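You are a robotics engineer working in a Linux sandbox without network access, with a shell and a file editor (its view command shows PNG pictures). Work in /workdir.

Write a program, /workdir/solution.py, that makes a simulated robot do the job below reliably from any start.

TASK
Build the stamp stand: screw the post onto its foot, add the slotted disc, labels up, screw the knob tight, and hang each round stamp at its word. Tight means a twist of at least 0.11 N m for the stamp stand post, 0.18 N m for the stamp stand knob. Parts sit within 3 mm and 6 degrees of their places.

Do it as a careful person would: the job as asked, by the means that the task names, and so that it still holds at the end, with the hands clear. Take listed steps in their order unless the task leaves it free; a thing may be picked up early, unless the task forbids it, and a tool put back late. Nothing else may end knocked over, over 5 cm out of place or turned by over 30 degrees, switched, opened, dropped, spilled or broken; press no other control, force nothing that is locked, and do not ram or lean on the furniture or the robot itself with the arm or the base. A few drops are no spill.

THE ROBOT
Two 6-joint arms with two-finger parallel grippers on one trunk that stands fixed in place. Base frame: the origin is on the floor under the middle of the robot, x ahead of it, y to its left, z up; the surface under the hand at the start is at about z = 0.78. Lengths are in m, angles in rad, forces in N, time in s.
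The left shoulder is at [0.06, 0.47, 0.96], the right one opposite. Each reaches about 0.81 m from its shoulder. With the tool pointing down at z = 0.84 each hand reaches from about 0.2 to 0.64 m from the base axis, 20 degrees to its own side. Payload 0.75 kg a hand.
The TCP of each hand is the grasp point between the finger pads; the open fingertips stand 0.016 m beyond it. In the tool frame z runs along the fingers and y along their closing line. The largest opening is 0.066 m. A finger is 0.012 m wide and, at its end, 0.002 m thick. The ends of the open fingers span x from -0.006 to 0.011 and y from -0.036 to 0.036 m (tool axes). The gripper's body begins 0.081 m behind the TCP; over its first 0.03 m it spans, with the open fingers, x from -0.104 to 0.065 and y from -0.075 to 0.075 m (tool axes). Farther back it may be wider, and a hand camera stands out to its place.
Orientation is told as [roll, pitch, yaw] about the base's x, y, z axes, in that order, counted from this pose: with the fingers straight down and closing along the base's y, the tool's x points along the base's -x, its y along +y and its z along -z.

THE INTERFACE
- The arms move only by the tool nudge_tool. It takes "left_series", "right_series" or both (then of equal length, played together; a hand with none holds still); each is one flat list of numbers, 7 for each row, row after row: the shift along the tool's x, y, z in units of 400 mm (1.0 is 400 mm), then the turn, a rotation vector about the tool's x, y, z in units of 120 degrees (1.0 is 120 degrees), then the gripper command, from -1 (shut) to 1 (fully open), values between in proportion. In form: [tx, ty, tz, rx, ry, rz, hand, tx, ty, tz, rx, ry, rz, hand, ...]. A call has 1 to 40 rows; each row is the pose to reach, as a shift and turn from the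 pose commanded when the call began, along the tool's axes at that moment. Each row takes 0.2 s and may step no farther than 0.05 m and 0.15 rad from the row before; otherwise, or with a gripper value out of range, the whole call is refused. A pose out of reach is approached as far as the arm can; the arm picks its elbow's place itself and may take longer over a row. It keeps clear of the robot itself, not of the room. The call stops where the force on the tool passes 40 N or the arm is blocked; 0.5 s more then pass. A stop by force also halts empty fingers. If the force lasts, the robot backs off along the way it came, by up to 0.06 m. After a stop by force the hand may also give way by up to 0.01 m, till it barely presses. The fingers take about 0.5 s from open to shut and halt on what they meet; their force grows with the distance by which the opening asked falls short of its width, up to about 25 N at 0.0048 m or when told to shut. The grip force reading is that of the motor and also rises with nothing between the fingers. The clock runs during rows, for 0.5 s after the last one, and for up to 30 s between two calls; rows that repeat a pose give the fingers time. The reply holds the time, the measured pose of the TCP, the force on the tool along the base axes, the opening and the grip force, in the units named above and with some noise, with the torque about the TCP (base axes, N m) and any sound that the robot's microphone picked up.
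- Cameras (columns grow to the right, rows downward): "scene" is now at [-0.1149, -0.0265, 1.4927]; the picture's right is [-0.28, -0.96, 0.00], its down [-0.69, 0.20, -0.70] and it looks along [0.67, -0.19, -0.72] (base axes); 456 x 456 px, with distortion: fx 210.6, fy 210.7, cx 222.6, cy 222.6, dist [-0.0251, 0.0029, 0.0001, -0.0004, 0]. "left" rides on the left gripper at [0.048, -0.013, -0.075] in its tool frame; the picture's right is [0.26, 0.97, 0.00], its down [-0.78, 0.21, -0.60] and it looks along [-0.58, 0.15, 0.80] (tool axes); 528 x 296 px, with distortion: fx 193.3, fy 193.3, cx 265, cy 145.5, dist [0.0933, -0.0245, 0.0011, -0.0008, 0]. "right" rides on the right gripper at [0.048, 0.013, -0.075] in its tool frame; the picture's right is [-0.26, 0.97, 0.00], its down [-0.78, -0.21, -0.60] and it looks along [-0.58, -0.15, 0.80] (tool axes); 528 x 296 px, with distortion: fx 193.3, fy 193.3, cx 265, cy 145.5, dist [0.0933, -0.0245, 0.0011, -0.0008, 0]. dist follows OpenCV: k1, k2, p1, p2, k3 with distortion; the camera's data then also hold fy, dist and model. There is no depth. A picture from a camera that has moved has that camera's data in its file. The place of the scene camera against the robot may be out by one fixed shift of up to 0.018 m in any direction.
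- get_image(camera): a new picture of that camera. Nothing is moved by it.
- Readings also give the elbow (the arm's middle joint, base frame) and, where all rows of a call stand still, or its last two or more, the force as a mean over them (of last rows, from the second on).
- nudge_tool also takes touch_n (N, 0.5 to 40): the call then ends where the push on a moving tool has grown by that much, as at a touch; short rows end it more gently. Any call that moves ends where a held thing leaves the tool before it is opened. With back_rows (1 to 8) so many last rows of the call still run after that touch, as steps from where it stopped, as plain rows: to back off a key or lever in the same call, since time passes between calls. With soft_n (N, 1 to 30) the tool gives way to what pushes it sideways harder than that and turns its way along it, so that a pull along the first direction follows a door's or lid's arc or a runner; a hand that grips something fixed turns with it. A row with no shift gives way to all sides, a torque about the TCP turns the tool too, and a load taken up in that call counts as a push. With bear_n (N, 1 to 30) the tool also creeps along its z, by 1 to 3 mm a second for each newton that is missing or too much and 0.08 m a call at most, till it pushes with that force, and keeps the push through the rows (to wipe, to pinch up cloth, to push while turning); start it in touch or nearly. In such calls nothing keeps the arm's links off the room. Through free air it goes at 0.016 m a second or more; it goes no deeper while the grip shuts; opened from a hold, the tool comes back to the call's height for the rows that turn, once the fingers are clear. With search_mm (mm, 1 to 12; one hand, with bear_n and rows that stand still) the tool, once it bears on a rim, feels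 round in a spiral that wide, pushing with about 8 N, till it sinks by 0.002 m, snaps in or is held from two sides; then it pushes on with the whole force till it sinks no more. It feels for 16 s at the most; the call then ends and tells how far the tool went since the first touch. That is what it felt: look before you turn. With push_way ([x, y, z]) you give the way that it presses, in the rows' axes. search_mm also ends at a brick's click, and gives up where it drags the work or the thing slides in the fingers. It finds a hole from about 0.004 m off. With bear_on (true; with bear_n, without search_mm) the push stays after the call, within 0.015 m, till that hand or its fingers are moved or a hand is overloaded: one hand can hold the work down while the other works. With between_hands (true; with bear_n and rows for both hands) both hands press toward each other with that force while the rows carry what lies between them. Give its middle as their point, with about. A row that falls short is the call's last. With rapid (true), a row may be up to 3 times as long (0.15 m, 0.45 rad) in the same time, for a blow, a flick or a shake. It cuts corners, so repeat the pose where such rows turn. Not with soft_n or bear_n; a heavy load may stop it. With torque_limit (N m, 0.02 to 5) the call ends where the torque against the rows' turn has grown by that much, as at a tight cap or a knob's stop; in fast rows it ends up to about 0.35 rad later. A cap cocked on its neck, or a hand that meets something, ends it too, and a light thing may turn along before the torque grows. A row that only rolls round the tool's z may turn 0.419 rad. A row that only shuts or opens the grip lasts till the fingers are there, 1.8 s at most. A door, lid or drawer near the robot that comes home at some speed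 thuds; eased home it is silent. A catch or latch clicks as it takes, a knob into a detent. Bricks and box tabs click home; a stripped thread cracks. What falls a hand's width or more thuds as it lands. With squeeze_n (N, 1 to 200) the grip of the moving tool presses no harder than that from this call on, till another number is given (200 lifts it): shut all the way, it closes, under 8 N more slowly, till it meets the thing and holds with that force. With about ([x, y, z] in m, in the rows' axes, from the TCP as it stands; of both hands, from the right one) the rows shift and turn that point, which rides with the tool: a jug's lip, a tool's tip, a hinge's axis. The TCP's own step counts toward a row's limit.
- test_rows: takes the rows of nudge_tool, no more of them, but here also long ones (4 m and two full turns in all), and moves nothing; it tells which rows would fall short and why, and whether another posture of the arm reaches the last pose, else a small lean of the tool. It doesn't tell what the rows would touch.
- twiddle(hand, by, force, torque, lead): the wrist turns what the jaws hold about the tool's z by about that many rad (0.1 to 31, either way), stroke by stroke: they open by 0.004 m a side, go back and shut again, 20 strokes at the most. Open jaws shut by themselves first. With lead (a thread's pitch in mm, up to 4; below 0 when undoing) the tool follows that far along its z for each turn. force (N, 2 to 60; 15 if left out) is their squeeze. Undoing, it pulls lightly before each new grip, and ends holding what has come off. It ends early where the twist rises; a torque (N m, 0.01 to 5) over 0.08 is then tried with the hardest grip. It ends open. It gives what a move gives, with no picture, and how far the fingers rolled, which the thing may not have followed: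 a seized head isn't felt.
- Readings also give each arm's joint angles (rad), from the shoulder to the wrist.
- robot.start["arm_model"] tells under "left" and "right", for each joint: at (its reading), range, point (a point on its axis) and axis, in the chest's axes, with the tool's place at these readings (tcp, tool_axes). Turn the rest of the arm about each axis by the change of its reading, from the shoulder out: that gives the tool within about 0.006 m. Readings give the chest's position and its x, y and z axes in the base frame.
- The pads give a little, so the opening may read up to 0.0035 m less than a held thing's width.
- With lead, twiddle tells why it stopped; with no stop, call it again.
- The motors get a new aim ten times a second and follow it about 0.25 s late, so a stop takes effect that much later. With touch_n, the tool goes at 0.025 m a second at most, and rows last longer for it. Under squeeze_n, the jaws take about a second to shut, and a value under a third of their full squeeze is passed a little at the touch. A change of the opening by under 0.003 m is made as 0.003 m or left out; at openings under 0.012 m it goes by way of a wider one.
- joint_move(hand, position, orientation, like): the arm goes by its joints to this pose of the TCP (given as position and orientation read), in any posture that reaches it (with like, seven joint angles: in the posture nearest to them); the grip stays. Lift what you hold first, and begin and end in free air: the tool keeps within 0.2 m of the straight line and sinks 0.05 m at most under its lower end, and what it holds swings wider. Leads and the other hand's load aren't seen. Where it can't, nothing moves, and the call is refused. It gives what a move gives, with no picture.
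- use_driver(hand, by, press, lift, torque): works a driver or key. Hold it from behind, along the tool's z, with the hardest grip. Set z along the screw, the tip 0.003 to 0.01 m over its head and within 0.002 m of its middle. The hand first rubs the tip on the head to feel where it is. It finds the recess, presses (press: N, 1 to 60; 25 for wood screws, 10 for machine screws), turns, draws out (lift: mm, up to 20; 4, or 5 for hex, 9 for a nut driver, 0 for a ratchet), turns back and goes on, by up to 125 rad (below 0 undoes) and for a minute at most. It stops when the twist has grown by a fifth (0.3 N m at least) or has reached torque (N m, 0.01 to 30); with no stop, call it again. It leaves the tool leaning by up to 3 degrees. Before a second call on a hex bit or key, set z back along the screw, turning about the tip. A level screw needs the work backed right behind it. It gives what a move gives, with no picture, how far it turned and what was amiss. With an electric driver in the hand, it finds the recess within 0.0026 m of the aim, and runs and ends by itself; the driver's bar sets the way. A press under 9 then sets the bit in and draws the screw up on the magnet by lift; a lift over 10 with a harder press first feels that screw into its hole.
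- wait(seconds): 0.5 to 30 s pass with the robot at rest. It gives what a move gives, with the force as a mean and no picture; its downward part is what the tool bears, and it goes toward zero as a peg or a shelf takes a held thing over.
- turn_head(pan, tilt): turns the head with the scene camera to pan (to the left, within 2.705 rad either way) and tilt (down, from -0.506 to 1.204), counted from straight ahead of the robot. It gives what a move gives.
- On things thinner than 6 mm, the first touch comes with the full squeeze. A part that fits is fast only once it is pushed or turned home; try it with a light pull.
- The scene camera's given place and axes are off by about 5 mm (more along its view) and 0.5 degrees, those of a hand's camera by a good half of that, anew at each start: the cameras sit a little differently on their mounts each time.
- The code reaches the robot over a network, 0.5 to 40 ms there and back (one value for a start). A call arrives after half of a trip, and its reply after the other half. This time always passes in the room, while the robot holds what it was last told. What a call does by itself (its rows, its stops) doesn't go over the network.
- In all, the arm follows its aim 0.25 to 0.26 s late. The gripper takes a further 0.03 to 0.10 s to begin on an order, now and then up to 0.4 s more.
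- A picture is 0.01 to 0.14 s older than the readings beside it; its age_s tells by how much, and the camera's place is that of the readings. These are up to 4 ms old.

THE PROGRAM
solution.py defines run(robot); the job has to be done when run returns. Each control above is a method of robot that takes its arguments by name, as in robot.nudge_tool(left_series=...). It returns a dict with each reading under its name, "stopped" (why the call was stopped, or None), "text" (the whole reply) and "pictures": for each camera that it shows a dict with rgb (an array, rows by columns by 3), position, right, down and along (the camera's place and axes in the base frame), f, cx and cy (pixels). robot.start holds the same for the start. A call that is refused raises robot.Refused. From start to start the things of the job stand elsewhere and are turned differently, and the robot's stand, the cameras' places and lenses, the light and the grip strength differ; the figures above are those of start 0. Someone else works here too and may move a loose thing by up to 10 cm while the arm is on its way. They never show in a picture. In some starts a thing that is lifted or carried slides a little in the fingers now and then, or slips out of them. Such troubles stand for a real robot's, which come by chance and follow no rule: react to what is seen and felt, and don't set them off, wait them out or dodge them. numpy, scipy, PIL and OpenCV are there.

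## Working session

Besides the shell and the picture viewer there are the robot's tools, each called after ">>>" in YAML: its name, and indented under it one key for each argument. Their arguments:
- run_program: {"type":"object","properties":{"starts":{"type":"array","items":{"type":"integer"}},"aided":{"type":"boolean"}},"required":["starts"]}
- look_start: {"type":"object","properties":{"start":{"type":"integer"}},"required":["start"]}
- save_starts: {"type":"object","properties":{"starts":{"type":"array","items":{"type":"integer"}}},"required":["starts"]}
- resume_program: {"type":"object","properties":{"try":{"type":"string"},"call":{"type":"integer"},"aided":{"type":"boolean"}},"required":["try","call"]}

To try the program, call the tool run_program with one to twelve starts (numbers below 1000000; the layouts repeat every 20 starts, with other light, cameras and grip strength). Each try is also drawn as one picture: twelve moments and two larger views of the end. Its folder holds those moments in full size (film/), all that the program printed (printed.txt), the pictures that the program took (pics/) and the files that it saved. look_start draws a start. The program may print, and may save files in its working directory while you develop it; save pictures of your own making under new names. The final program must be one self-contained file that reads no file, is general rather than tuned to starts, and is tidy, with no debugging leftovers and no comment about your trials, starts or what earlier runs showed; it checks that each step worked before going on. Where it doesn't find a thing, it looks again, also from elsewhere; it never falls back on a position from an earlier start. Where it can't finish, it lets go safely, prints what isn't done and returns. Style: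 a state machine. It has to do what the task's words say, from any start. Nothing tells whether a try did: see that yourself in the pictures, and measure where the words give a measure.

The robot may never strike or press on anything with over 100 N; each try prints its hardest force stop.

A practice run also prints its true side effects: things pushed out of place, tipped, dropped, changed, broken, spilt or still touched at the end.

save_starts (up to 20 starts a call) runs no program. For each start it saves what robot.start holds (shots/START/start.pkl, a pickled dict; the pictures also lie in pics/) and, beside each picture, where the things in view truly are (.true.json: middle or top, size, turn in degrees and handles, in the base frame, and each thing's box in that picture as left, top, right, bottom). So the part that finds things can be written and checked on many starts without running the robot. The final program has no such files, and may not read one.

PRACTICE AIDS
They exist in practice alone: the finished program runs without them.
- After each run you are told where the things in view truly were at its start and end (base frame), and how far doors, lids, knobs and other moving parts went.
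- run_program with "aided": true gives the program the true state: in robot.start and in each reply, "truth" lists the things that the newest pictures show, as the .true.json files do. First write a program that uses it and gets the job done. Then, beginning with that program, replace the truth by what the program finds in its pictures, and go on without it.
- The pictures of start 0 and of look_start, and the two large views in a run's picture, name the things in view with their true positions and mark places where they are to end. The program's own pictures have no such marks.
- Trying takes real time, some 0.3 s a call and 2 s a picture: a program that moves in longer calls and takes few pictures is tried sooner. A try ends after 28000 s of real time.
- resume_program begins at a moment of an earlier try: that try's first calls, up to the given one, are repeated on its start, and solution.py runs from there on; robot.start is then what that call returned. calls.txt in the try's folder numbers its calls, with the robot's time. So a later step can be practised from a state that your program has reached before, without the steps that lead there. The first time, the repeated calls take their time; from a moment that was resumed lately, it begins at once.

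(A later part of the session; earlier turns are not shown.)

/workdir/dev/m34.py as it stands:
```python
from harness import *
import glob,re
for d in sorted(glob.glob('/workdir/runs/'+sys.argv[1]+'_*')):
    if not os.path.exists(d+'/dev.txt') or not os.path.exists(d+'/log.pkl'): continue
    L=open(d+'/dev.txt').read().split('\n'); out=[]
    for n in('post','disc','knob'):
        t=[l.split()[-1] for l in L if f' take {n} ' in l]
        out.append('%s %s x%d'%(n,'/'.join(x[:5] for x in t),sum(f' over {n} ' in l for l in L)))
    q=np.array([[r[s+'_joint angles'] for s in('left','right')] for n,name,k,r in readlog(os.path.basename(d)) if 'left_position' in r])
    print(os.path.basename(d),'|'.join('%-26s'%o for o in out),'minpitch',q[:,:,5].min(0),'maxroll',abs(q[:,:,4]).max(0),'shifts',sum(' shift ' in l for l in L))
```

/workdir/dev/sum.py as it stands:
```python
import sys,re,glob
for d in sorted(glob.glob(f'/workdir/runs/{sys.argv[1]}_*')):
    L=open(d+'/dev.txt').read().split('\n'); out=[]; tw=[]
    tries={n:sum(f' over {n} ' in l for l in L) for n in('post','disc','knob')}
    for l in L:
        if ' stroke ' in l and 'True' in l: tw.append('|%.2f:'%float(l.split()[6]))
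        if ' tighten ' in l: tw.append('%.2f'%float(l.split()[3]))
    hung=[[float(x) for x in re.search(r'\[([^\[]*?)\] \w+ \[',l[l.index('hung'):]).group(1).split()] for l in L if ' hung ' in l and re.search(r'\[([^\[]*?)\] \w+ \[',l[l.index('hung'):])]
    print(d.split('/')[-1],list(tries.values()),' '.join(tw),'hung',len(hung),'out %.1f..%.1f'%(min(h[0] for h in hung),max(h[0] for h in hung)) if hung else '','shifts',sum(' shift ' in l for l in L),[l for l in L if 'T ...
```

```bash
cd /workdir; cp -r src dev/src_v22; python3 dev/sum.py 028 | cut -c1-230; (cd dev; python3 m34.py 028); echo; grep -B7 -A6 TROUBLE runs/028_start226/dev.txt | cut -c1-170; echo; grep -B5 -A8 TROUBLE runs/028_start228/dev.txt | cut -c1-170
```

```text
028_start222 [1, 1, 1] |-0.19: 0.10 0.12 0.16 0.18 0.17 0.12 0.10 0.12 0.17 0.17 0.17 0.14 0.13 0.14 |-0.12: 0.19 0.19 0.25 0.33 hung 10 out -1.5..0.1 shifts 2 []
028_start223 [1, 2, 1] |-0.16: 0.16 0.25 |-0.21: 0.19 0.23 0.39 hung 10 out -1.5..-0.4 shifts 2 []
028_start224 [1, 1, 1] |-0.17: 0.15 0.15 0.19 0.20 |-0.21: 0.21 0.25 0.34 hung 10 out -1.3..0.4 shifts 3 []
028_start225 [2, 1, 1] |-0.16: 0.16 0.25 |-0.04: 0.15 0.22 0.24 0.20 0.16 0.08 0.13 0.11 0.29 0.36 hung 10 out -1.9..0.1 shifts 3 []
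028_start226 [1, 1, 1] |-0.21: 0.21 0.25 |0.00: 0.16 0.26 0.38 hung 10 out -1.4..-0.1 shifts 3 ['[54 119] TROUBLE the post has slipped from the grip']
028_start227 [1, 1, 1] |-0.23: 0.16 0.21 |-0.16: 0.19 0.20 0.34 hung 10 out -1.9..-0.5 shifts 3 []
028_start228 [1, 1, 1] |-0.22: 0.16 0.20 0.19 |-0.17: 0.21 0.22 0.28 0.27 hung 10 out -1.6..0.5 shifts 1 ['[58 118] TROUBLE the post has shifted in the fingers']
028_start229 [1, 1, 1] |-0.16: 0.15 0.17 0.17 0.19 |-0.17: 0.18 0.19 0.15 0.16 0.19 0.24 0.30 hung 10 out -1.6..-0.3 shifts 2 []
028_start232 [1, 1, 8] |-0.13: 0.16 0.20 |-0.14: 0.12 -0.03 0.16 0.23 0.23 0.33 hung 10 out -1.7..0.0 shifts 1 ['[240 363] TROUBLE the knob does not go onto the stud']
028_start233 [1, 1, 1] |-0.15: 0.08 0.13 0.17 0.13 0.20 0.14 0.14 0.11 0.19 0.21 |-0.02: 0.03 0.10 0.17 0.23 0.15 0.19 0.09 -0.06 0.02 0.06 0.17 0.22 0.29 hung 10 out -1.5..-0.1 shifts 2 []
028_start234 [1, 1, 1] |-0.19: 0.15 0.14 0.19 0.18 |-0.11: 0.25 0.26 hung 10 out -1.4..0.0 shifts 1 []
028_start235 [1, 1, 1] |-0.18: 0.07 0.08 0.14 0.17 0.22 |-0.18: 0.23 0.37 hung 10 out -1.9..-0.3 shifts 1 []
028_start222 post 42 x1                |disc 0 x1                 |knob 42 x1                 minpitch [0.94 0.61] maxroll [0.35 0.43] shifts 2
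028_start223 post 22 x1                |disc 0 x2                 |knob None x1               minpitch [0.89 0.62] maxroll [0.35 0.41] shifts 2
028_start224 post 42 x1                |disc 0 x1                 |knob None x1               minpitch [0.85 0.85] maxroll [0.35 0.39] shifts 3
028_start225 post 42 x2                |disc 0 x1                 |knob 8.538 x1              minpitch [1.09 0.54] maxroll [0.35 0.27] shifts 3
028_start226 post 42/42 x1             |disc 0 x1                 |knob None x1               minpitch [0.76 0.72] maxroll [0.35 0.47] shifts 3
028_start227 post None x1              |disc 0 x1                 |knob None x1               minpitch [0.88 0.59] maxroll [0.35 0.33] shifts 3
028_start228 post 12/12 x1             |disc 0 x1                 |knob 32 x1                 minpitch [0.9  0.72] maxroll [0.35 0.42] shifts 1
028_start229 post 22 x1                |disc 0 x1                 |knob 22 x1                 minpitch [0.85 0.75] maxroll [0.35 0.2 ] shifts 2
028_start232 post 8.538 x1             |disc 0 x1                 |knob None/0 x8             minpitch [0.91 0.58] maxroll [0.35 0.41] shifts 1
028_start233 post 22 x1                |disc 0 x1                 |knob 32 x1                 minpitch [1.02 0.62] maxroll [0.35 0.22] shifts 2
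028_start234 post 22 x1                |disc 0 x1                 |knob 0 x1                  minpitch [0.99 0.62] maxroll [0.35 0.55] shifts 1
028_start235 post 12 x1                |disc 0 x1                 |knob None x1               minpitch [0.87 0.64] maxroll [0.35 0.26] shifts 1

[46 73] == PLACE_POST
[46 73] take post 8.187 42
[46 73] shift post left [[0.   0.   1.  ]
 [0.34 0.02 0.78]] 0.0198 0
[49 112] locate post sup 0.62/0.68 n 78 d [ 0.3  0.1 -1.1 -0.1  3.3 -0.1] at [441.6 131.5 778.9]
[51 114] locate post sup 0.76/0.81 n 74 d [ 0.  -0.2  0.6 -4.9 -0.3 -0.1] at [441.6 131.2 779.4]
[52 116] grip post [-0.43  0.05 -0.49  1.04 -4.33 -2.11] post [444, 130, 838] y-127 t0
[54 119] TROUBLE the post has slipped from the grip
[54 119] == RECOVER
[57 122] down 3 -2.856
[58 124] down 6 0.2406
[59 125] down 9 0.4952
[60 126] down 12 -3.026
[61 127] down 15 1.056

[46 72] take post 1.363 12
[48 106] locate post sup 0.82/0.87 n 77 d [ 0.9  0.8 -0.5 -0.1  2.6 -0. ] at [466.  -14.  779.5]
[50 108] locate post sup 0.78/0.81 n 77 d [ 1.3  1.6  0.6  7.9 -3.2 -0. ] at [467.2 -12.4 780.1]
[55 114] grip post [-0.84 -0.07 -1.79  0.52 -3.58 -2.66] post [458, -18, 838] y-112 t0
[58 118] held post sup 0.81/0.96 n 67 d [ -2.4   0.1 -10.5  -2.4  -1.5  -0. ] at [465.9 -15.4 808.4]
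[58 118] TROUBLE the post has shifted in the fingers
[58 118] == RECOVER
[65 128] held post sup 0.80/0.95 n 67 d [ 0.2 -0.  -0.2  0.4  1.4  0. ] at [454.8 -25.4 817.9]
[67 131] down 3 -2.598
[68 132] down 6 0.8517
[69 133] down 9 3.303
[73 137] locate post sup 0.76/0.81 n 77 d [ 1.1 -0.1 -0.7 -3.3  7.  -0. ] at [462.3 -17.3 779.3]
[76 142] == SEARCH
[84 162] stand by knob 0 False knob [327, 136, 789] y-167 t0
```

```bash
cd /workdir; sed -n '/== PLACE_KNOB/,/== SCREW_KNOB/p' runs/028_start232/dev.txt | grep -v "misses\|stand by" | cut -c1-165
```

```text
[161 257] == PLACE_KNOB
[161 257] take knob inf None
[161 257] shift knob left [[0.   0.   1.  ]
 [0.37 0.   0.78]] 0.03 0
[164 268] locate knob sup 0.76/0.98 n 49 d [ 1.4  0.1 -1.1  2.   3.4 -0.1] at [426.3 192.9 778.9]
[166 271] locate knob sup 0.68/0.93 n 46 d [ 0.1  0.1  0.3  4.2  0.7 -0.1] at [426.4 193.  779.2]
[167 272] grip knob [-0.59 -0.64 -0.82  0.96 -0.76  3.55] knob [430, 193, 789] y-11 t0
[170 275] held knob sup 0.59/1.00 n 29 d [ 0.   0.1  0.4 -2.5 -2.1 -0. ] at [424.8 191.3 818.1]
[172 279] held knob sup 0.57/1.00 n 30 d [ -0.7  -0.1  -1.3  -1.8 -12.1   0. ] at [372.7   3.4 817. ]
[174 283] down 3 -1.92
[175 284] down 6 1.049
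[176 285] down 9 4.042
[180 289] locate knob sup 0.78/0.98 n 49 d [ 1.8 -3.  -1.  -1.3  3.4  0.1] at [374.3  -0.2 779. ]
[183 299] locate knob sup 0.79/1.00 n 49 d [-0.3 -0.5  0.4 -0.1  5.   0. ] at [373.8  -0.4 779.4]
[185 301] locate knob sup 0.70/0.98 n 45 d [-0.1  0.5  1.1 -0.6  0.5  0. ] at [374.1   0.  780.4]
[186 302] grip knob [ 0.07 -0.04  0.37 -0.29  0.63 -1.18] knob [378, 0, 789] y-13 t0
[189 306] held knob sup 0.66/0.96 n 27 d [ -0.3   0.    0.4   2.7 -10.7   0. ] at [374.   -0.3 818. ]
[191 311] held knob sup 0.77/0.96 n 28 d [  0.1   0.2   0.1   4.3 -19.    0.1] at [ 365.  -199.1  931. ]
[191 311] locate disc sup 0.88/0.97 n 117 d [ 0.5  0.3 -0.2  5.4 -1.7  1.2] at [ 364.2 -199.7  886.6]
[193 313] glide 0 [-0.09 -0.03  0.33]
[193 313] over knob knob [367, -200, 930] y62 t2; disc [367, -200, 897] y-91 t0
[195 315] held knob sup 0.64/0.80 n 28 d [  0.    0.1   0.1   6.2 -15.3   0.1] at [ 363.9 -199.5  917.6]
[195 315] locate disc sup 0.90/0.99 n 122 d [-0.4 -0.3  0.3  3.3  1.6 -0.6] at [ 364.  -200.1  886.9]
[195 315] short 3.936 [-0.08  0.61  3.74] [-3.7, -2.8, 3.4] knob [367, -200, 926] y62 t2; disc [367, -200, 897] y-91 t0
[197 317] held knob sup 0.72/0.93 n 27 d [ 0.1 -0.1 -0.   2.1 -9.8  0. ] at [ 365.2 -201.9  928.7]
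[197 317] locate disc sup 0.93/1.00 n 122 d [-0.3  0.2  0.   4.4  0.9  0.4] at [ 363.6 -200.1  886.9]
[205 327] glide 2 [0.23 0.39 0.04]
[205 327] over knob knob [368, -200, 930] y62 t4; disc [367, -200, 897] y-91 t0
[207 329] held knob sup 0.68/0.86 n 27 d [ -0.    0.1   0.1   3.7 -10.3   0.3] at [ 365.6 -199.8  918.4]
[207 329] locate disc sup 0.94/1.00 n 122 d [ 0.4 -0.2  0.   3.8  1.7  0.4] at [ 364.1 -200.1  886.9]
[207 329] short 4.35 [1.51 0.33 4.49] [2.9, 3.6, 9.2] knob [369, -200, 927] y62 t4; disc [367, -200, 897] y-91 t0
[209 331] held knob sup 0.75/0.94 n 28 d [-0.  -0.1  0.1 -0.9 -7.2  0.4] at [ 364.5 -199.7  929.1]
[209 331] locate disc sup 0.92/1.00 n 122 d [-0.2 -0.   0.1  3.8  0.  -0.9] at [ 363.9 -200.2  887. ]
[211 333] glide 0 [ 0.45 -0.12  0.31]
[211 333] over knob knob [367, -199, 930] y62 t5; disc [367, -200, 897] y-91 t0
[213 335] held knob sup 0.58/0.77 n 28 d [-0.1  0.3  0.2  1.4 -1.7 -0. ] at [ 363.5 -199.4  917.5]
[213 335] locate disc sup 0.93/0.99 n 122 d [ 0.1 -0.  -0.2  3.   2.2  1.3] at [ 364.  -200.2  886.7]
[213 335] short 3.406 [-0.46  0.76  3.81] [2.7, 2.3, 6.5] knob [367, -199, 926] y62 t5; disc [367, -200, 897] y-91 t0
[215 337] held knob sup 0.72/0.89 n 28 d [ 0.2 -0.1 -0.1  1.  -3.8 -0. ] at [ 363.7 -201.4  928.6]
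[215 337] locate disc sup 0.89/0.99 n 122 d [-0.9 -0.   0.1  4.   3.5 -2.2] at [ 363.3 -200.7  886.8]
[217 339] glide 0 [-0.6   0.08 -0.72]
[217 339] over knob knob [365, -202, 929] y62 t5; disc [367, -200, 897] y-91 t0
[219 341] held knob sup 0.72/0.87 n 28 d [-0.1 -0.2 -0.1 -3.9  7.6  0.1] at [ 362.4 -202.1  918.9]
[219 341] locate disc sup 0.91/1.00 n 122 d [0.8 0.  0.  4.6 1.3 1.1] at [ 363.9 -200.3  886.9]
[219 341] short 5.143 [-1.49 -1.85  5.03] [-3.9, -2.2, 1.7] knob [366, -202, 928] y62 t5; disc [367, -200, 897] y-91 t0
[221 342] held knob sup 0.69/0.89 n 28 d [  0.    0.    0.1   0.5 -10.5  -0. ] at [ 364.5 -199.8  929.2]
[221 342] locate disc sup 0.95/1.00 n 124 d [-0.1 -0.  -0.   2.8 -0.3  0.2] at [ 363.8 -200.3  886.8]
[223 345] glide 0 [0.28 0.45 0.68]
[223 345] over knob knob [368, -198, 930] y62 t5; disc [367, -200, 897] y-91 t0
[225 347] held knob sup 0.69/0.84 n 28 d [-0.   0.1  0.2  0.6 -8.  -0.2] at [ 365.2 -198.5  918.4]
[225 347] locate disc sup 0.91/1.00 n 121 d [ 0.6 -0.1  0.   3.9  1.4 -0.4] at [ 364.4 -200.   886.9]
[225 347] short 4.372 [0.88 1.57 4.47] [1.0, 0.9, 10.1] knob [368, -198, 927] y62 t5; disc [367, -200, 897] y-91 t0
[227 348] held knob sup 0.76/0.93 n 28 d [-0.  -0.  -0.  -2.2  1.5 -0. ] at [ 362.3 -199.3  928.5]
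[227 348] locate disc sup 0.90/0.99 n 122 d [-0.7  0.2 -0.1  4.5  0.6 -0.5] at [ 363.7 -200.2  886.8]
[229 351] glide 0 [-0.07 -0.04 -0.14]
[229 351] over knob knob [366, -200, 929] y62 t6; disc [367, -200, 897] y-91 t0
[231 353] held knob sup 0.71/0.86 n 28 d [-0.1  0.2  0.2  1.  -6.4 -0. ] at [ 362.9 -200.4  916.4]
[231 353] locate disc sup 0.93/1.00 n 122 d [-0.4  0.4  0.2  3.5  1.8  4. ] at [ 363.1 -200.1  887. ]
[231 353] short 2.506 [-0.2  -0.26  2.43] [-0.3, -1.6, 0.7] knob [366, -200, 925] y62 t5; disc [366, -200, 897] y-91 t0
[233 354] held knob sup 0.73/0.92 n 28 d [ 0.  -0.2 -0.2 -3.9  7.   0.1] at [ 364.1 -202.2  927.6]
[233 354] locate disc sup 0.97/1.00 n 122 d [ 0.   0.1 -0.2  4.2  0.   1.5] at [ 363.  -200.   886.8]
[238 361] glide 1 [0.38 0.32 0.7 ]
[238 361] over knob knob [367, -201, 930] y62 t5; disc [366, -200, 897] y-91 t0
[240 363] held knob sup 0.79/0.93 n 28 d [ -0.2  -0.1   0.3 -18.4  11.5   0.5] at [ 363.4 -200.7  916.3]
[240 363] locate disc sup 0.93/0.99 n 122 d [ 0.3 -0.3  0.   3.   1.5 -1. ] at [ 363.5 -200.1  886.8]
[240 363] short 2.275 [-0.09 -0.6   2.51] [-3.7, -3.4, 1.9] knob [367, -200, 925] y62 t5; disc [366, -200, 897] y-91 t0
[240 363] TROUBLE the knob does not go onto the stud
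[240 363] == RECOVER
[247 375] held knob sup 0.67/1.00 n 28 d [ 0.1 -0.1 -0.  -1.8  7.7  0.1] at [376.2  -2.9 815. ]
[249 378] down 3 2.407
[250 379] down 6 4.155
[254 382] locate knob sup 0.84/1.00 n 49 d [ 1.1  0.5 -0.7 -0.1  1.9 -0. ] at [375.3  -0.3 779.8]
[257 387] == SEARCH
[265 404] == SEARCH
[274 430] on stand knob 0 knob [379, 0, 789] y-20 t0
[274 430] refind knob 0.8583099 [[0.   0.   1.  ]
 [0.37 0.   0.78]] knob [379, 0, 789] y-20 t0
[274 430] decoy False 0.21063456
[274 430] == PLACE_KNOB
[274 430] take knob 0.1571 0
[277 442] locate knob sup 0.80/1.00 n 49 d [ 0.9 -0.5 -0.3  1.7  4.2 -0. ] at [375.2  -0.1 779.7]
[279 444] locate knob sup 0.69/0.95 n 47 d [-0.1  0.2  0.5 -1.9  6.2  0.2] at [375.1   0.1 780.3]
[280 445] grip knob [-0.04  0.26  0.37 -3.16  0.25 -0.09] knob [379, 0, 789] y-20 t0
[283 449] held knob sup 0.61/1.00 n 27 d [-0.2 -0.   0.4  2.1 -7.8 -0. ] at [375.2   0.4 816.8]
[285 454] held knob sup 0.73/0.96 n 27 d [ -0.    0.1   0.1   1.4 -10.6  -0. ] at [ 363.2 -199.7  931.3]
[285 454] locate disc sup 0.95/1.00 n 120 d [ 0.8  0.   0.6  1.7  3.4 -0. ] at [ 363.4 -200.4  887. ]
[287 456] glide 0 [ 0.04  0.17 -0.48]
[287 456] over knob knob [367, -200, 929] y59 t1; disc [366, -200, 897] y-91 t0
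[289 458] held knob sup 0.57/0.75 n 28 d [-0.2  0.1  0.3  0.5 -7.5 -0.3] at [ 362.8 -200.9  915.2]
[289 458] locate disc sup 0.95/0.99 n 122 d [-0.2 -0.   0.   1.8  0.7  0.7] at [ 363.2 -200.4  887. ]
[289 458] short 0.8934 [-0.35 -0.59  1.19] [-4.5, -3.4, -8.5] knob [366, -201, 924] y60 t0; disc [366, -200, 897] y-91 t0
[291 460] held knob sup 0.70/0.88 n 28 d [-0.5  0.1  0.7 -0.5 -6.3  0.2] at [ 362.6 -200.8  915.7]
[291 460] locate disc sup 0.94/1.00 n 120 d [ 0.1  0.1 -0.2  1.8  3.7 -0.6] at [ 363.2 -200.3  886.8]
[291 460] short 5.09 [-0.6  -0.49  5.91] [-2.0, -2.8, 2.5] knob [366, -200, 924] y60 t0; disc [366, -200, 897] y-91 t0
[295 463] locate knob sup 0.90/0.90 n 49 d [ 0.4 -0.3 -0.5  3.7  3.3 -0. ] at [ 363.7 -200.2  913.8]
[295 463] placed knob [366, -201, 924] y60 t0; disc [366, -200, 897] y-91 t0
[295 463] == SCREW_KNOB
```

```bash
cd /workdir; ls; ls dev | head -100; wc -l src/*.py; cat dev/build.py
```

```text
dev
pics
runs
shots
solution.py
src
start0
tab.py
v
D.pkl
D2.pkl
S_007_start0.pkl
S_007_start12.pkl
S_007_start14.pkl
S_007_start7.pkl
__pycache__
an1.py
build.py
built.py
cal_005_start4.pkl
cands_1.0.pkl
cands_1.15.pkl
cmp.py
crop.py
discobs.pkl
dv.py
e1.py
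e2.py
e3.py
e30.py
e31.py
e32.py
e33.py
e34.py
e35.py
e36.py
e37.py
e38.py
e39.py
e40.py
e41.py
e42.py
e43.py
e44.py
e45.py
ed1.py
fit0.py
fits.py
fits_014_start14.pkl
fits_014_start15.pkl
fits_014_start22.pkl
fits_014_start25.pkl
fits_014_start31.pkl
fits_014_start6.pkl
full.py
harness.py
heads.pkl
held_016_start14.pkl
held_016_start61.pkl
held_016_start64.pkl
held_016_start68.pkl
held_016_start73.pkl
held_016_start76.pkl
held_016_start77.pkl
held_016_start78.pkl
held_016_start79.pkl
held_020_start106.pkl
held_020_start107.pkl
held_020_start110.pkl
held_020_start111.pkl
held_020_start112.pkl
held_020_start113.pkl
held_020_start114.pkl
held_020_start115.pkl
held_020_start116.pkl
held_020_start117.pkl
heldfits_016_start14.pkl
heldfits_016_start61.pkl
heldfits_016_start64.pkl
heldfits_016_start68.pkl
heldfits_016_start73.pkl
heldfits_016_start76.pkl
heldfits_016_start77.pkl
heldfits_016_start78.pkl
heldfits_016_start79.pkl
hf2_016_start14.pkl
hf2_016_start61.pkl
hf2_016_start64.pkl
hf2_016_start68.pkl
hf2_016_start73.pkl
hf2_016_start76.pkl
hf2_016_start77.pkl
hf2_016_start78.pkl
hf2_016_start79.pkl
hf2_020_start106.pkl
hf2_020_start107.pkl
hf2_020_start110.pkl
hf2_020_start111.pkl
hf2_020_start112.pkl
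hf2_020_start113.pkl
hf2_020_start114.pkl
hf2_020_start115.pkl
hf2_020_start116.pkl
hf2_020_start117.pkl
inject.py
kin.py
m1.py
m10.py
m11.py
   187 src/a_base.py
   412 src/b_vision.py
   281 src/c_find.py
   268 src/d_arm.py
    21 src/devlog.py
   195 src/e_room.py
   334 src/f_bench.py
   543 src/g_job.py
  2241 total
import re,glob,sys
parts=[]
for f in sorted(glob.glob('/workdir/src/[a-g]_*.py')):
    parts.append(''.join(l for l in open(f) if not l.rstrip().endswith('# BUILD')).strip('\n'))
s='\n\n\n'.join(parts)+'\n'
s=re.sub(r'\n{4,}','\n\n\n',s); s=s.replace('linear_sum_assignment\n\n\nDESK_Z','linear_sum_assignment\n\nDESK_Z')
open(sys.argv[1] if len(sys.argv)>1 else '/workdir/dev/built.py','w').write(s); compile(s,'built','exec'); print(s.count('\n'),'lines; longest',max(map(len,s.split('\n'))))
```

```bash
cd /workdir; cat src/f_bench.py
```

```text
from e_room import *  # BUILD
# ---------------------------------------------------------------- looking and handling

# Views of the desk: the place looked at (x, y), and the hand's yaw and lean in degrees.
SURVEY = {
    "left": ((0.25, -0.1, 0, -10), (0.4, 0.0, 0, -10), (0.4, 0.05, 30, -10), (0.55, 0.05, 90, -10),
             (0.4, 0.1, 60, -10), (0.4, 0.08, 10, 20), (0.25, 0.2, -90, -10), (0.35, 0.2, -120, -10)),
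    "right": ((0.4, -0.45, -120, -10), (0.45, -0.4, -90, -10), (0.55, -0.05, -90, -10), (0.45, -0.4, -60, -10),
              (0.4, -0.45, -30, -10), (0.4, -0.25, -30, -10), (0.25, -0.1, 0, -10), (0.35, -0.25, 30, 20),
              (0.4, -0.3, 60, -10), (0.35, -0.35, 120, -10), (0.4, -0.35, 150, -10), (0.4, -0.25, 150, -10),
              (0.4, -0.15, 150, -10)),
}
PARKED = {"left": tool_pose((0.27, 0.36, 1.05), -0.4), "right": tool_pose((0.28, -0.48, 1.05), 0.0)}
CLOSE_UP = [0.005, 0.005, 0.0015, 0.01, 0.01, 0.05]
HELD = [0.001, 0.001, 0.001, 0.015, 0.03, 0.05]     # the spreads of a part that has stayed put in the fingers
SLIPPED = [0.003, 0.003, 0.003, 0.03, 0.06, 0.05]
# A way to move a part on the desk: the arm, its poses at both ends, the width it grips and the new place.
Move = collections.namedtuple("Move", "arm start end width place")


class Lost(Trouble):
    """A part is not where it was."""

    def __init__(self, name):
        super().__init__(f"{called(name)} is not where it was")
        self.name = name


class Bench:
    """Both arms at the desk: finding parts, picking them up and setting them down."""

    def __init__(self, robot):
        self.left, self.right = self.arms = Arm(robot, "left"), Arm(robot, "right")
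        self.room = Room()
        self.first_views = []  # of the desk before anything was touched
        self.area = []         # places where parts have stood; the desk between them is free to use
        self.origins = {}      # where each part was last picked up
        self.missed = {}       # where a part has failed to show since then

    # ------------------------------------------------------------ getting about

    def balls(self, arm):
        hand = hand_balls(round(max(arm.opening, arm.aimed_opening), 3))
        return np.vstack([hand, part_balls(arm.held, arm.hold)]) if arm.held else hand

    def aloft(self, arm, pose):
        return self.room.aloft(pose, self.balls(arm))

    def park(self, arm):
        if apart(arm.pose, PARKED[arm.side]) > 0.03:
            arm.regain_track()
            arm.move(self.aloft(arm, arm.pose), PARKED[arm.side])

    def travel(self, arm, pose):
        """Goes up clear of all parts, across and down to the pose, the other arm out of the way."""
        self.park(self.left if arm is self.right else self.right)
        arm.regain_track()
        if apart(arm.pose, pose) < 0.005 and arm.miss(at_height(pose, arm.pose[2, 3])) < 0.008:
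            arm.move(pose, speed=SLOW)
        else:
            ends = self.aloft(arm, arm.pose), self.aloft(arm, pose)
            dip = max((self.aloft(arm, passing) - passing)[2, 3] for passing in arm.leg(*ends, FAST))
            arm.move(*(shifted(end, dip * UP) for end in ends), pose)

    # ------------------------------------------------------------ looking

    def views(self, arm, outlooks, distance=0.28, z=DESK_Z + 0.03):
        found, hand = [], hand_balls(FULL_OPENING)
        arm.aimed_opening = 0.0 if arm.held else FULL_OPENING
        for x, y, yaw, lean in outlooks:
            pose = arm.view_pose(np.array([x, y, z]), np.radians(yaw), np.radians(lean), distance)
            if pose is not None and self.area:
                pose = shifted(pose, [-self.room.trespass(apply(pose, hand[:, :3]), hand[:, 3]), 0, 0])
            if pose is not None and arm.reaches(pose):
                self.travel(arm, pose)
                found.append(self.look_at_held(arm) if arm.held else arm.look())
        return found

    def survey(self):
        return [view for arm in self.arms for view in self.views(arm, SURVEY[arm.side])]

    def views_round(self, middle, radius, distance):
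        """Views from four sides of places on a circle, a little above this middle."""
        arm = self.left if middle[1] > 0 else self.right
        yaws = arm.linkage.heading(middle) + np.radians([-135, -45, 45, 135])
        outlooks = [(*(middle[:2] + radius * spokes(yaw)[0][:2]), np.degrees(yaw), -10) for yaw in yaws]
        return self.views(arm, outlooks, distance, middle[2] + 0.02)

    def calibrate(self, views):
        """Finds the arms' errors from the fingers and from parts that several views show."""
        calibration, self.first_views = Calibration(self.arms), views
        for arm in self.arms:
            sights = [Sight(view, Fingers(view.opening), inverse(arm.mount), [0.004] * 3 + [0.005] * 3, 20)
                      for view in views if view.arm is arm]
            for sight in sorted(sights, key=lambda sight: -sight.support)[:3]:
                calibration.add(None, sight)
        calibration.solve()
        for view in views:
            view.mask_fingers()
        for names, slack in ((("disc", "foot", *WORDS[:8]), 0.025), (tuple(FACES), 0.004)):
            calibration.forget_parts()
            for name, (place, sights) in find_all(names, views, slack).items():
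                calibration.places[name] = place
                for sight in sights:
                    calibration.add(name, sight)
            calibration.solve()
        for name, place in calibration.places.items():
            self.room.put(name, place)
            self.area.append(place[:2, 3])

    def find_on_desk(self, name, views, astray):
        """Looks for a part apart from those that are not astray; returns its place or None.

        What is doubtful is looked at from near by; what seemed to be there from the first is something else."""
        taken = [(middle, radius + 0.004) for middle, radius in self.room.footprints(but=astray)]
        plan = Plan(high=(self.room.back + 0.1, 0.42))
        for _ in range(3):
            merit, place = find_loose(name, views, plan, taken)
            log("refind", name, merit, place is not None and place[:3, 2:].T, truth(name))  # BUILD
            if merit < CONVINCING / 2:
                break
            middle, radius = footprint(name, place)
            behind = middle[0] > self.room.back + 0.02
            before = confirm(name, self.first_views, place, LYING if lies(place) else UPRIGHT, 0.002)[0]
            decoy = (behind or lies(place)) and before > max(0.8 * merit, 0.3)
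            log("decoy", decoy, before)  # BUILD
            if merit < CERTAIN and not decoy:
                near = Plan(middle - radius - 0.05, middle + radius + 0.05)
                merit, place = find_loose(name, self.views_round(np.r_[middle, DESK_Z], 0.0, 0.27), near, taken)
                log("closer", name, merit, place is not None and place[:3, 2:].T, truth(name))  # BUILD
            if merit > (CERTAIN if behind else CONVINCING + 0.05) and not decoy:
                return place
            taken.append((middle, radius + 0.01))
        return None

    def sight(self, view, name, reach=0.005):
        """Fits a part about at its place, leaving out what other parts may cover."""
        expected = self.room.places[name]
        others = {other: place for other, place in self.room.places.items() if other != name}
        offsets = [0 * UP] if name == "disc" else [0 * UP, *(0.6 * reach * spokes(np.arange(4) * np.pi / 2)[0])]
        return best_sight(view.without(others, above=top_of(name, expected) - 0.01), name,
                          [shifted(expected, offset) for offset in offsets], LYING if lies(expected) else CLOSE_UP, reach)

    def astray(self, views, name, tolerance):
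        """Whether some of the views take in the part's place, and none of them shows it there."""
        sights = (self.sight(view, name, 0.003) for view in views)
        misses = [np.linalg.norm((sight.place - self.room.places[name])[:3, 3]) if sight.convincing else np.inf
                  for sight in sights if sight.count and sight.shown > 0.5]
        log("misses", name, np.array(misses) * 1000)  # BUILD
        return min(misses, default=0.0) > tolerance

    def locate(self, view, name, reach=0.005):
        """Corrects a part's place from a picture taken near it.

        A part that does not show is lost, unless a search has already found it at this same place."""
        sight, expected = self.sight(view, name, reach), self.room.places[name]
        log("locate", name, sight, expected)  # BUILD
        found_again = name in self.missed and apart(self.missed[name], expected) < 0.004
        if sight.count >= 14 and sight.convincing:
            place = sight.place
            self.room.places[name] = place if lies(place) else standing(place[:2, 3], place[2, 3], yaw_of(place))
        elif sight.count >= 14 and not found_again:
            self.missed[name] = expected
            raise Lost(name)
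        return self.room.places[name]

    def look_at_held(self, arm, strict=False):
        """Measures how the part lies in the fingers, where it may have slid or swung; returns the picture."""
        if not arm.grips:
            raise Trouble(f"{called(arm.held)} has slipped from the grip")
        view, place = arm.look(), arm.pose @ arm.hold
        slipped = [shifted(arm.pose @ PADS @ frame(rot_y(swing)) @ inverse(PADS) @ arm.first_hold, -slide * UP)
                   for slide in np.arange(5) * 0.005 for swing in (0, -0.06, 0.06, -0.13, 0.13, -0.22, 0.22)]
        sight = best_sight(view, arm.held, [place, *slipped], SLIPPED, 0.004,
                           sight_of(view, arm.held, place, HELD, 0.001))
        log("held", arm.held, sight, arm.pose @ arm.hold)  # BUILD
        if sight.convincing:
            arm.hold = arm.mount @ sight.pose
        elif strict:
            raise Trouble(f"{called(arm.held)} does not lie in the fingers as it was gripped")
        return view.without({arm.held: arm.pose @ arm.hold})

    def check_hold(self, arm, strict=False):
        """Looks at the held part, and does not go on with a hold that has given way; returns the picture."""
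        view = self.look_at_held(arm, strict)
        slide = (inverse(arm.hold) @ PADS - inverse(arm.first_hold) @ PADS)[2, 3]
        if slide > 0.01 or tilt_of(inverse(arm.first_hold) @ arm.hold) > 0.25:
            raise Trouble(f"{called(arm.held)} has shifted in the fingers")
        return view

    # ------------------------------------------------------------ picking up and setting down

    @staticmethod
    def close_on(arm, name):
        arm.set_opening(0.0)
        if not arm.grips:
            log("opening", arm.opening)  # BUILD
            raise Lost(name)

    def grip(self, arm, name, pose, width):
        """Grips the part as planned, following any small shift of it."""
        planned = inverse(self.room.places[name]) @ pose
        arm.make_ready(width)
        self.travel(arm, backed_off(pose))
        pose = self.locate(arm.look(), name) @ planned
        arm.move(backed_off(pose, HOVER / 2), pose, speed=SLOW)
        arm.settle(self.locate(arm.look(), name, 0.003) @ planned, 0.0012)
        log("grip", name, between(self.room.places[name] @ planned, arm.pose) * 1000, truth(name))  # BUILD
        self.close_on(arm, name)
        self.origins[name] = self.room.places.pop(name)
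        self.missed.pop(name, None)
        hold = inverse(arm.pose) @ self.origins[name]
        hold[1, 3] = 0.0
        spin = 0.0 if name == "disc" else np.arctan2(-hold[1, 0], hold[1, 1])
        arm.held = name
        arm.hold = arm.first_hold = hold @ frame(rot_z(spin))

    def pick(self, arm, name, pose, width):
        """Grips the part and lifts it: straight up where nothing is above it, else the way the hand came."""
        self.grip(arm, name, pose, width)
        raised = shifted(arm.pose, 0.004 * UP)
        open_above = self.room.way_cost(arm, [raised], self.balls(arm), ()) < 0.5
        arm.move(raised, shifted(arm.pose, HOVER * UP) if open_above else backed_off(arm.pose), speed=SLOW)
        self.check_hold(arm)

    def let_go(self, arm, place):
        """Opens the fingers round the part, which rests at this place, and draws them back."""
        name, arm.held = arm.held, None
        yaw = yaw_of(arm.pose @ arm.hold)
        self.room.places[name] = place if lies(place) else standing(place[:2, 3], place[2, 3], yaw)
        arm.release()
        arm.back_off(HOVER)

    def set_down(self, arm, place, pose):
        """Sets the held part on the desk at this place, the hand turned about as in this pose."""
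        name = arm.held
        self.travel(arm, backed_off(hand_for(pose, arm.hold, place)))
        self.look_at_held(arm)
        arm.move(shifted(hand_for(pose, arm.hold, place), 0.004 * UP), speed=SLOW, free=False)
        arm.touch_down(0.025)
        self.let_go(arm, place)
        self.locate(arm.look(), name)

    def way_back(self, arm):
        """The place nearest to where the held part came from at which the hand can set it down, and the hand's pose."""
        name, origin = arm.held, self.origins[arm.held]
        pose = hand_for(origin @ inverse(arm.first_hold), arm.hold, origin)
        cost = np.inf if hangs(name, origin) else self.room.grasp_cost(arm, name, Goal(origin), pose, arm.width)
        if lies(origin) or cost < 2:
            return origin, pose
        for spot in self.free_spots(name, origin):
            cost, pose = self.room.best_yaw(arm, name, Goal(spot), arm.lean)
            if cost < np.inf:
                return spot, pose
        raise Trouble(f"there is no room to set down {called(name)}")

    def put_back(self, arm):
        self.set_down(arm, *self.way_back(arm))

    def lower_slipped(self, arm):
        """Stands down a part that has slid till the fingers hold only its thin end."""
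        name = arm.held
        arm.regain_track()
        if apart(arm.pose @ PADS, self.origins[name]) > 0.015:
            slid = (SHAPES[name].height - GRIPS[name]) * UP
            arm.hold = arm.first_hold @ frame(None, -slid)
            self.travel(arm, shifted(self.way_back(arm)[1], slid + 0.004 * UP))
        arm.touch_down((arm.pose @ PADS)[2, 3] - DESK_Z)
        self.let_go(arm, standing((arm.pose @ PADS)[:2, 3]))

    # ------------------------------------------------------------ moving parts on the desk

    def free_spots(self, name, here, keep_off=()):
        """Places within the parts' area, but outside these circles, where the part could stand; the nearest first."""
        xy = Plan(np.min(self.area, axis=0), np.max(self.area, axis=0)).xy[::8, ::8].reshape(-1, 2)
        others = [(middle, radius + SHAPES[name].radius + 0.016) for middle, radius in self.room.footprints(but=[name])]
        for middle, radius in (*others, *keep_off):
            xy = xy[np.linalg.norm(xy - middle, axis=1) > radius]
        return sorted(map(standing, xy), key=lambda spot: apart(spot, here))

    def takings(self, name, place):
        """The grasps by which either arm could take the part from this place and stand it: cost, arm, lean, pose."""
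        leans = righting_leans(name) if lies(place) else LEANS
        return [(cost, arm, lean, pose) for arm in self.arms for lean in leans
                for cost, pose in [self.room.best_yaw(arm, name, Goal(place), lean)] if cost < np.inf]

    def plan_shift(self, name, goals, keep_off, limit):
        """The best Move, if any, that stands the part where the right hand can take it well for these goals."""
        here, best = self.room.places[name], (limit, None)
        firsts = [(cost + lean_cost(lean), arm, lean, pose) for cost, arm, lean, pose in self.takings(name, here)]
        least = min((first[0] for first in firsts), default=np.inf)
        last = self.room.best_grasp(self.right, name, *goals)[0] if goals else 0.0
        for spot in self.free_spots(name, here, keep_off):
            carry = 4 * apart(spot, here)
            if least + carry + last < best[0]:
                onward = self.room.best_grasp(self.right, name, Goal(spot), *goals, limit=best[0] - least - carry)[0]
                for first, arm, lean, pose in firsts:
                    if first + carry + onward < best[0]:
                        second, end = self.room.best_yaw(arm, name, Goal(spot), lean)
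                        best = cheapest(best, (first + second + carry + onward, Move(arm, pose, end, girth(name), spot)))
        return best[1]

    def easy_to_right(self, name, place):
        return any(cost < 1.0 for cost, *_ in self.takings(name, place))

    def plan_laying(self, name, keep_off):
        """A Move, if any, that lays a fallen part where it is clear of the others and easy to stand up."""
        here = self.room.places[name]
        middle = standing(footprint(name, here)[0])
        grasps = sorted(((cost + self.room.grasp_cost(arm, name, Goal(here), pose, width), arm, pose, width)
                         for arm in self.arms for cost, pose, width in lying_grasps(name, here)), key=lambda grasp: grasp[0])
        grasps = [grasp for grasp in grasps[:8] if grasp[0] < np.inf]
        for spot in self.free_spots(name, middle, keep_off)[::3] if grasps else ():
            for turn in np.radians([0, 45, -45, 90, -90, 135, -135, 180]):
                carry = spot @ frame(rot_z(turn)) @ inverse(middle)
                place = carry @ here
                if apply(place, np.vstack(hoops(name)))[:, 0].min() > np.min(self.area, axis=0)[0] - 0.01:
                    for _, arm, pose, width in grasps:
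                        if self.room.grasp_cost(arm, name, Goal(place), carry @ pose, width) < 0.5:
                            if self.easy_to_right(name, place):
                                return Move(arm, pose, carry @ pose, width, place)
                            break
        return None

    def shift(self, name, goals, keep_off, limit):
        """Stands the part elsewhere, or first lays it better for that; tells whether there was a way."""
        here = self.room.places[name]
        move = (lies(here) and not self.easy_to_right(name, here) and self.plan_laying(name, keep_off)
                or self.plan_shift(name, goals, keep_off, limit))
        if move:
            log("shift", name, move.arm.side, move.place[:3, 2:].T, move.width, 180 - np.degrees(tilt_of(move.start)))  # BUILD
            self.pick(move.arm, name, move.start, move.width)
            self.set_down(move.arm, move.place, move.end)
        return bool(move)
```

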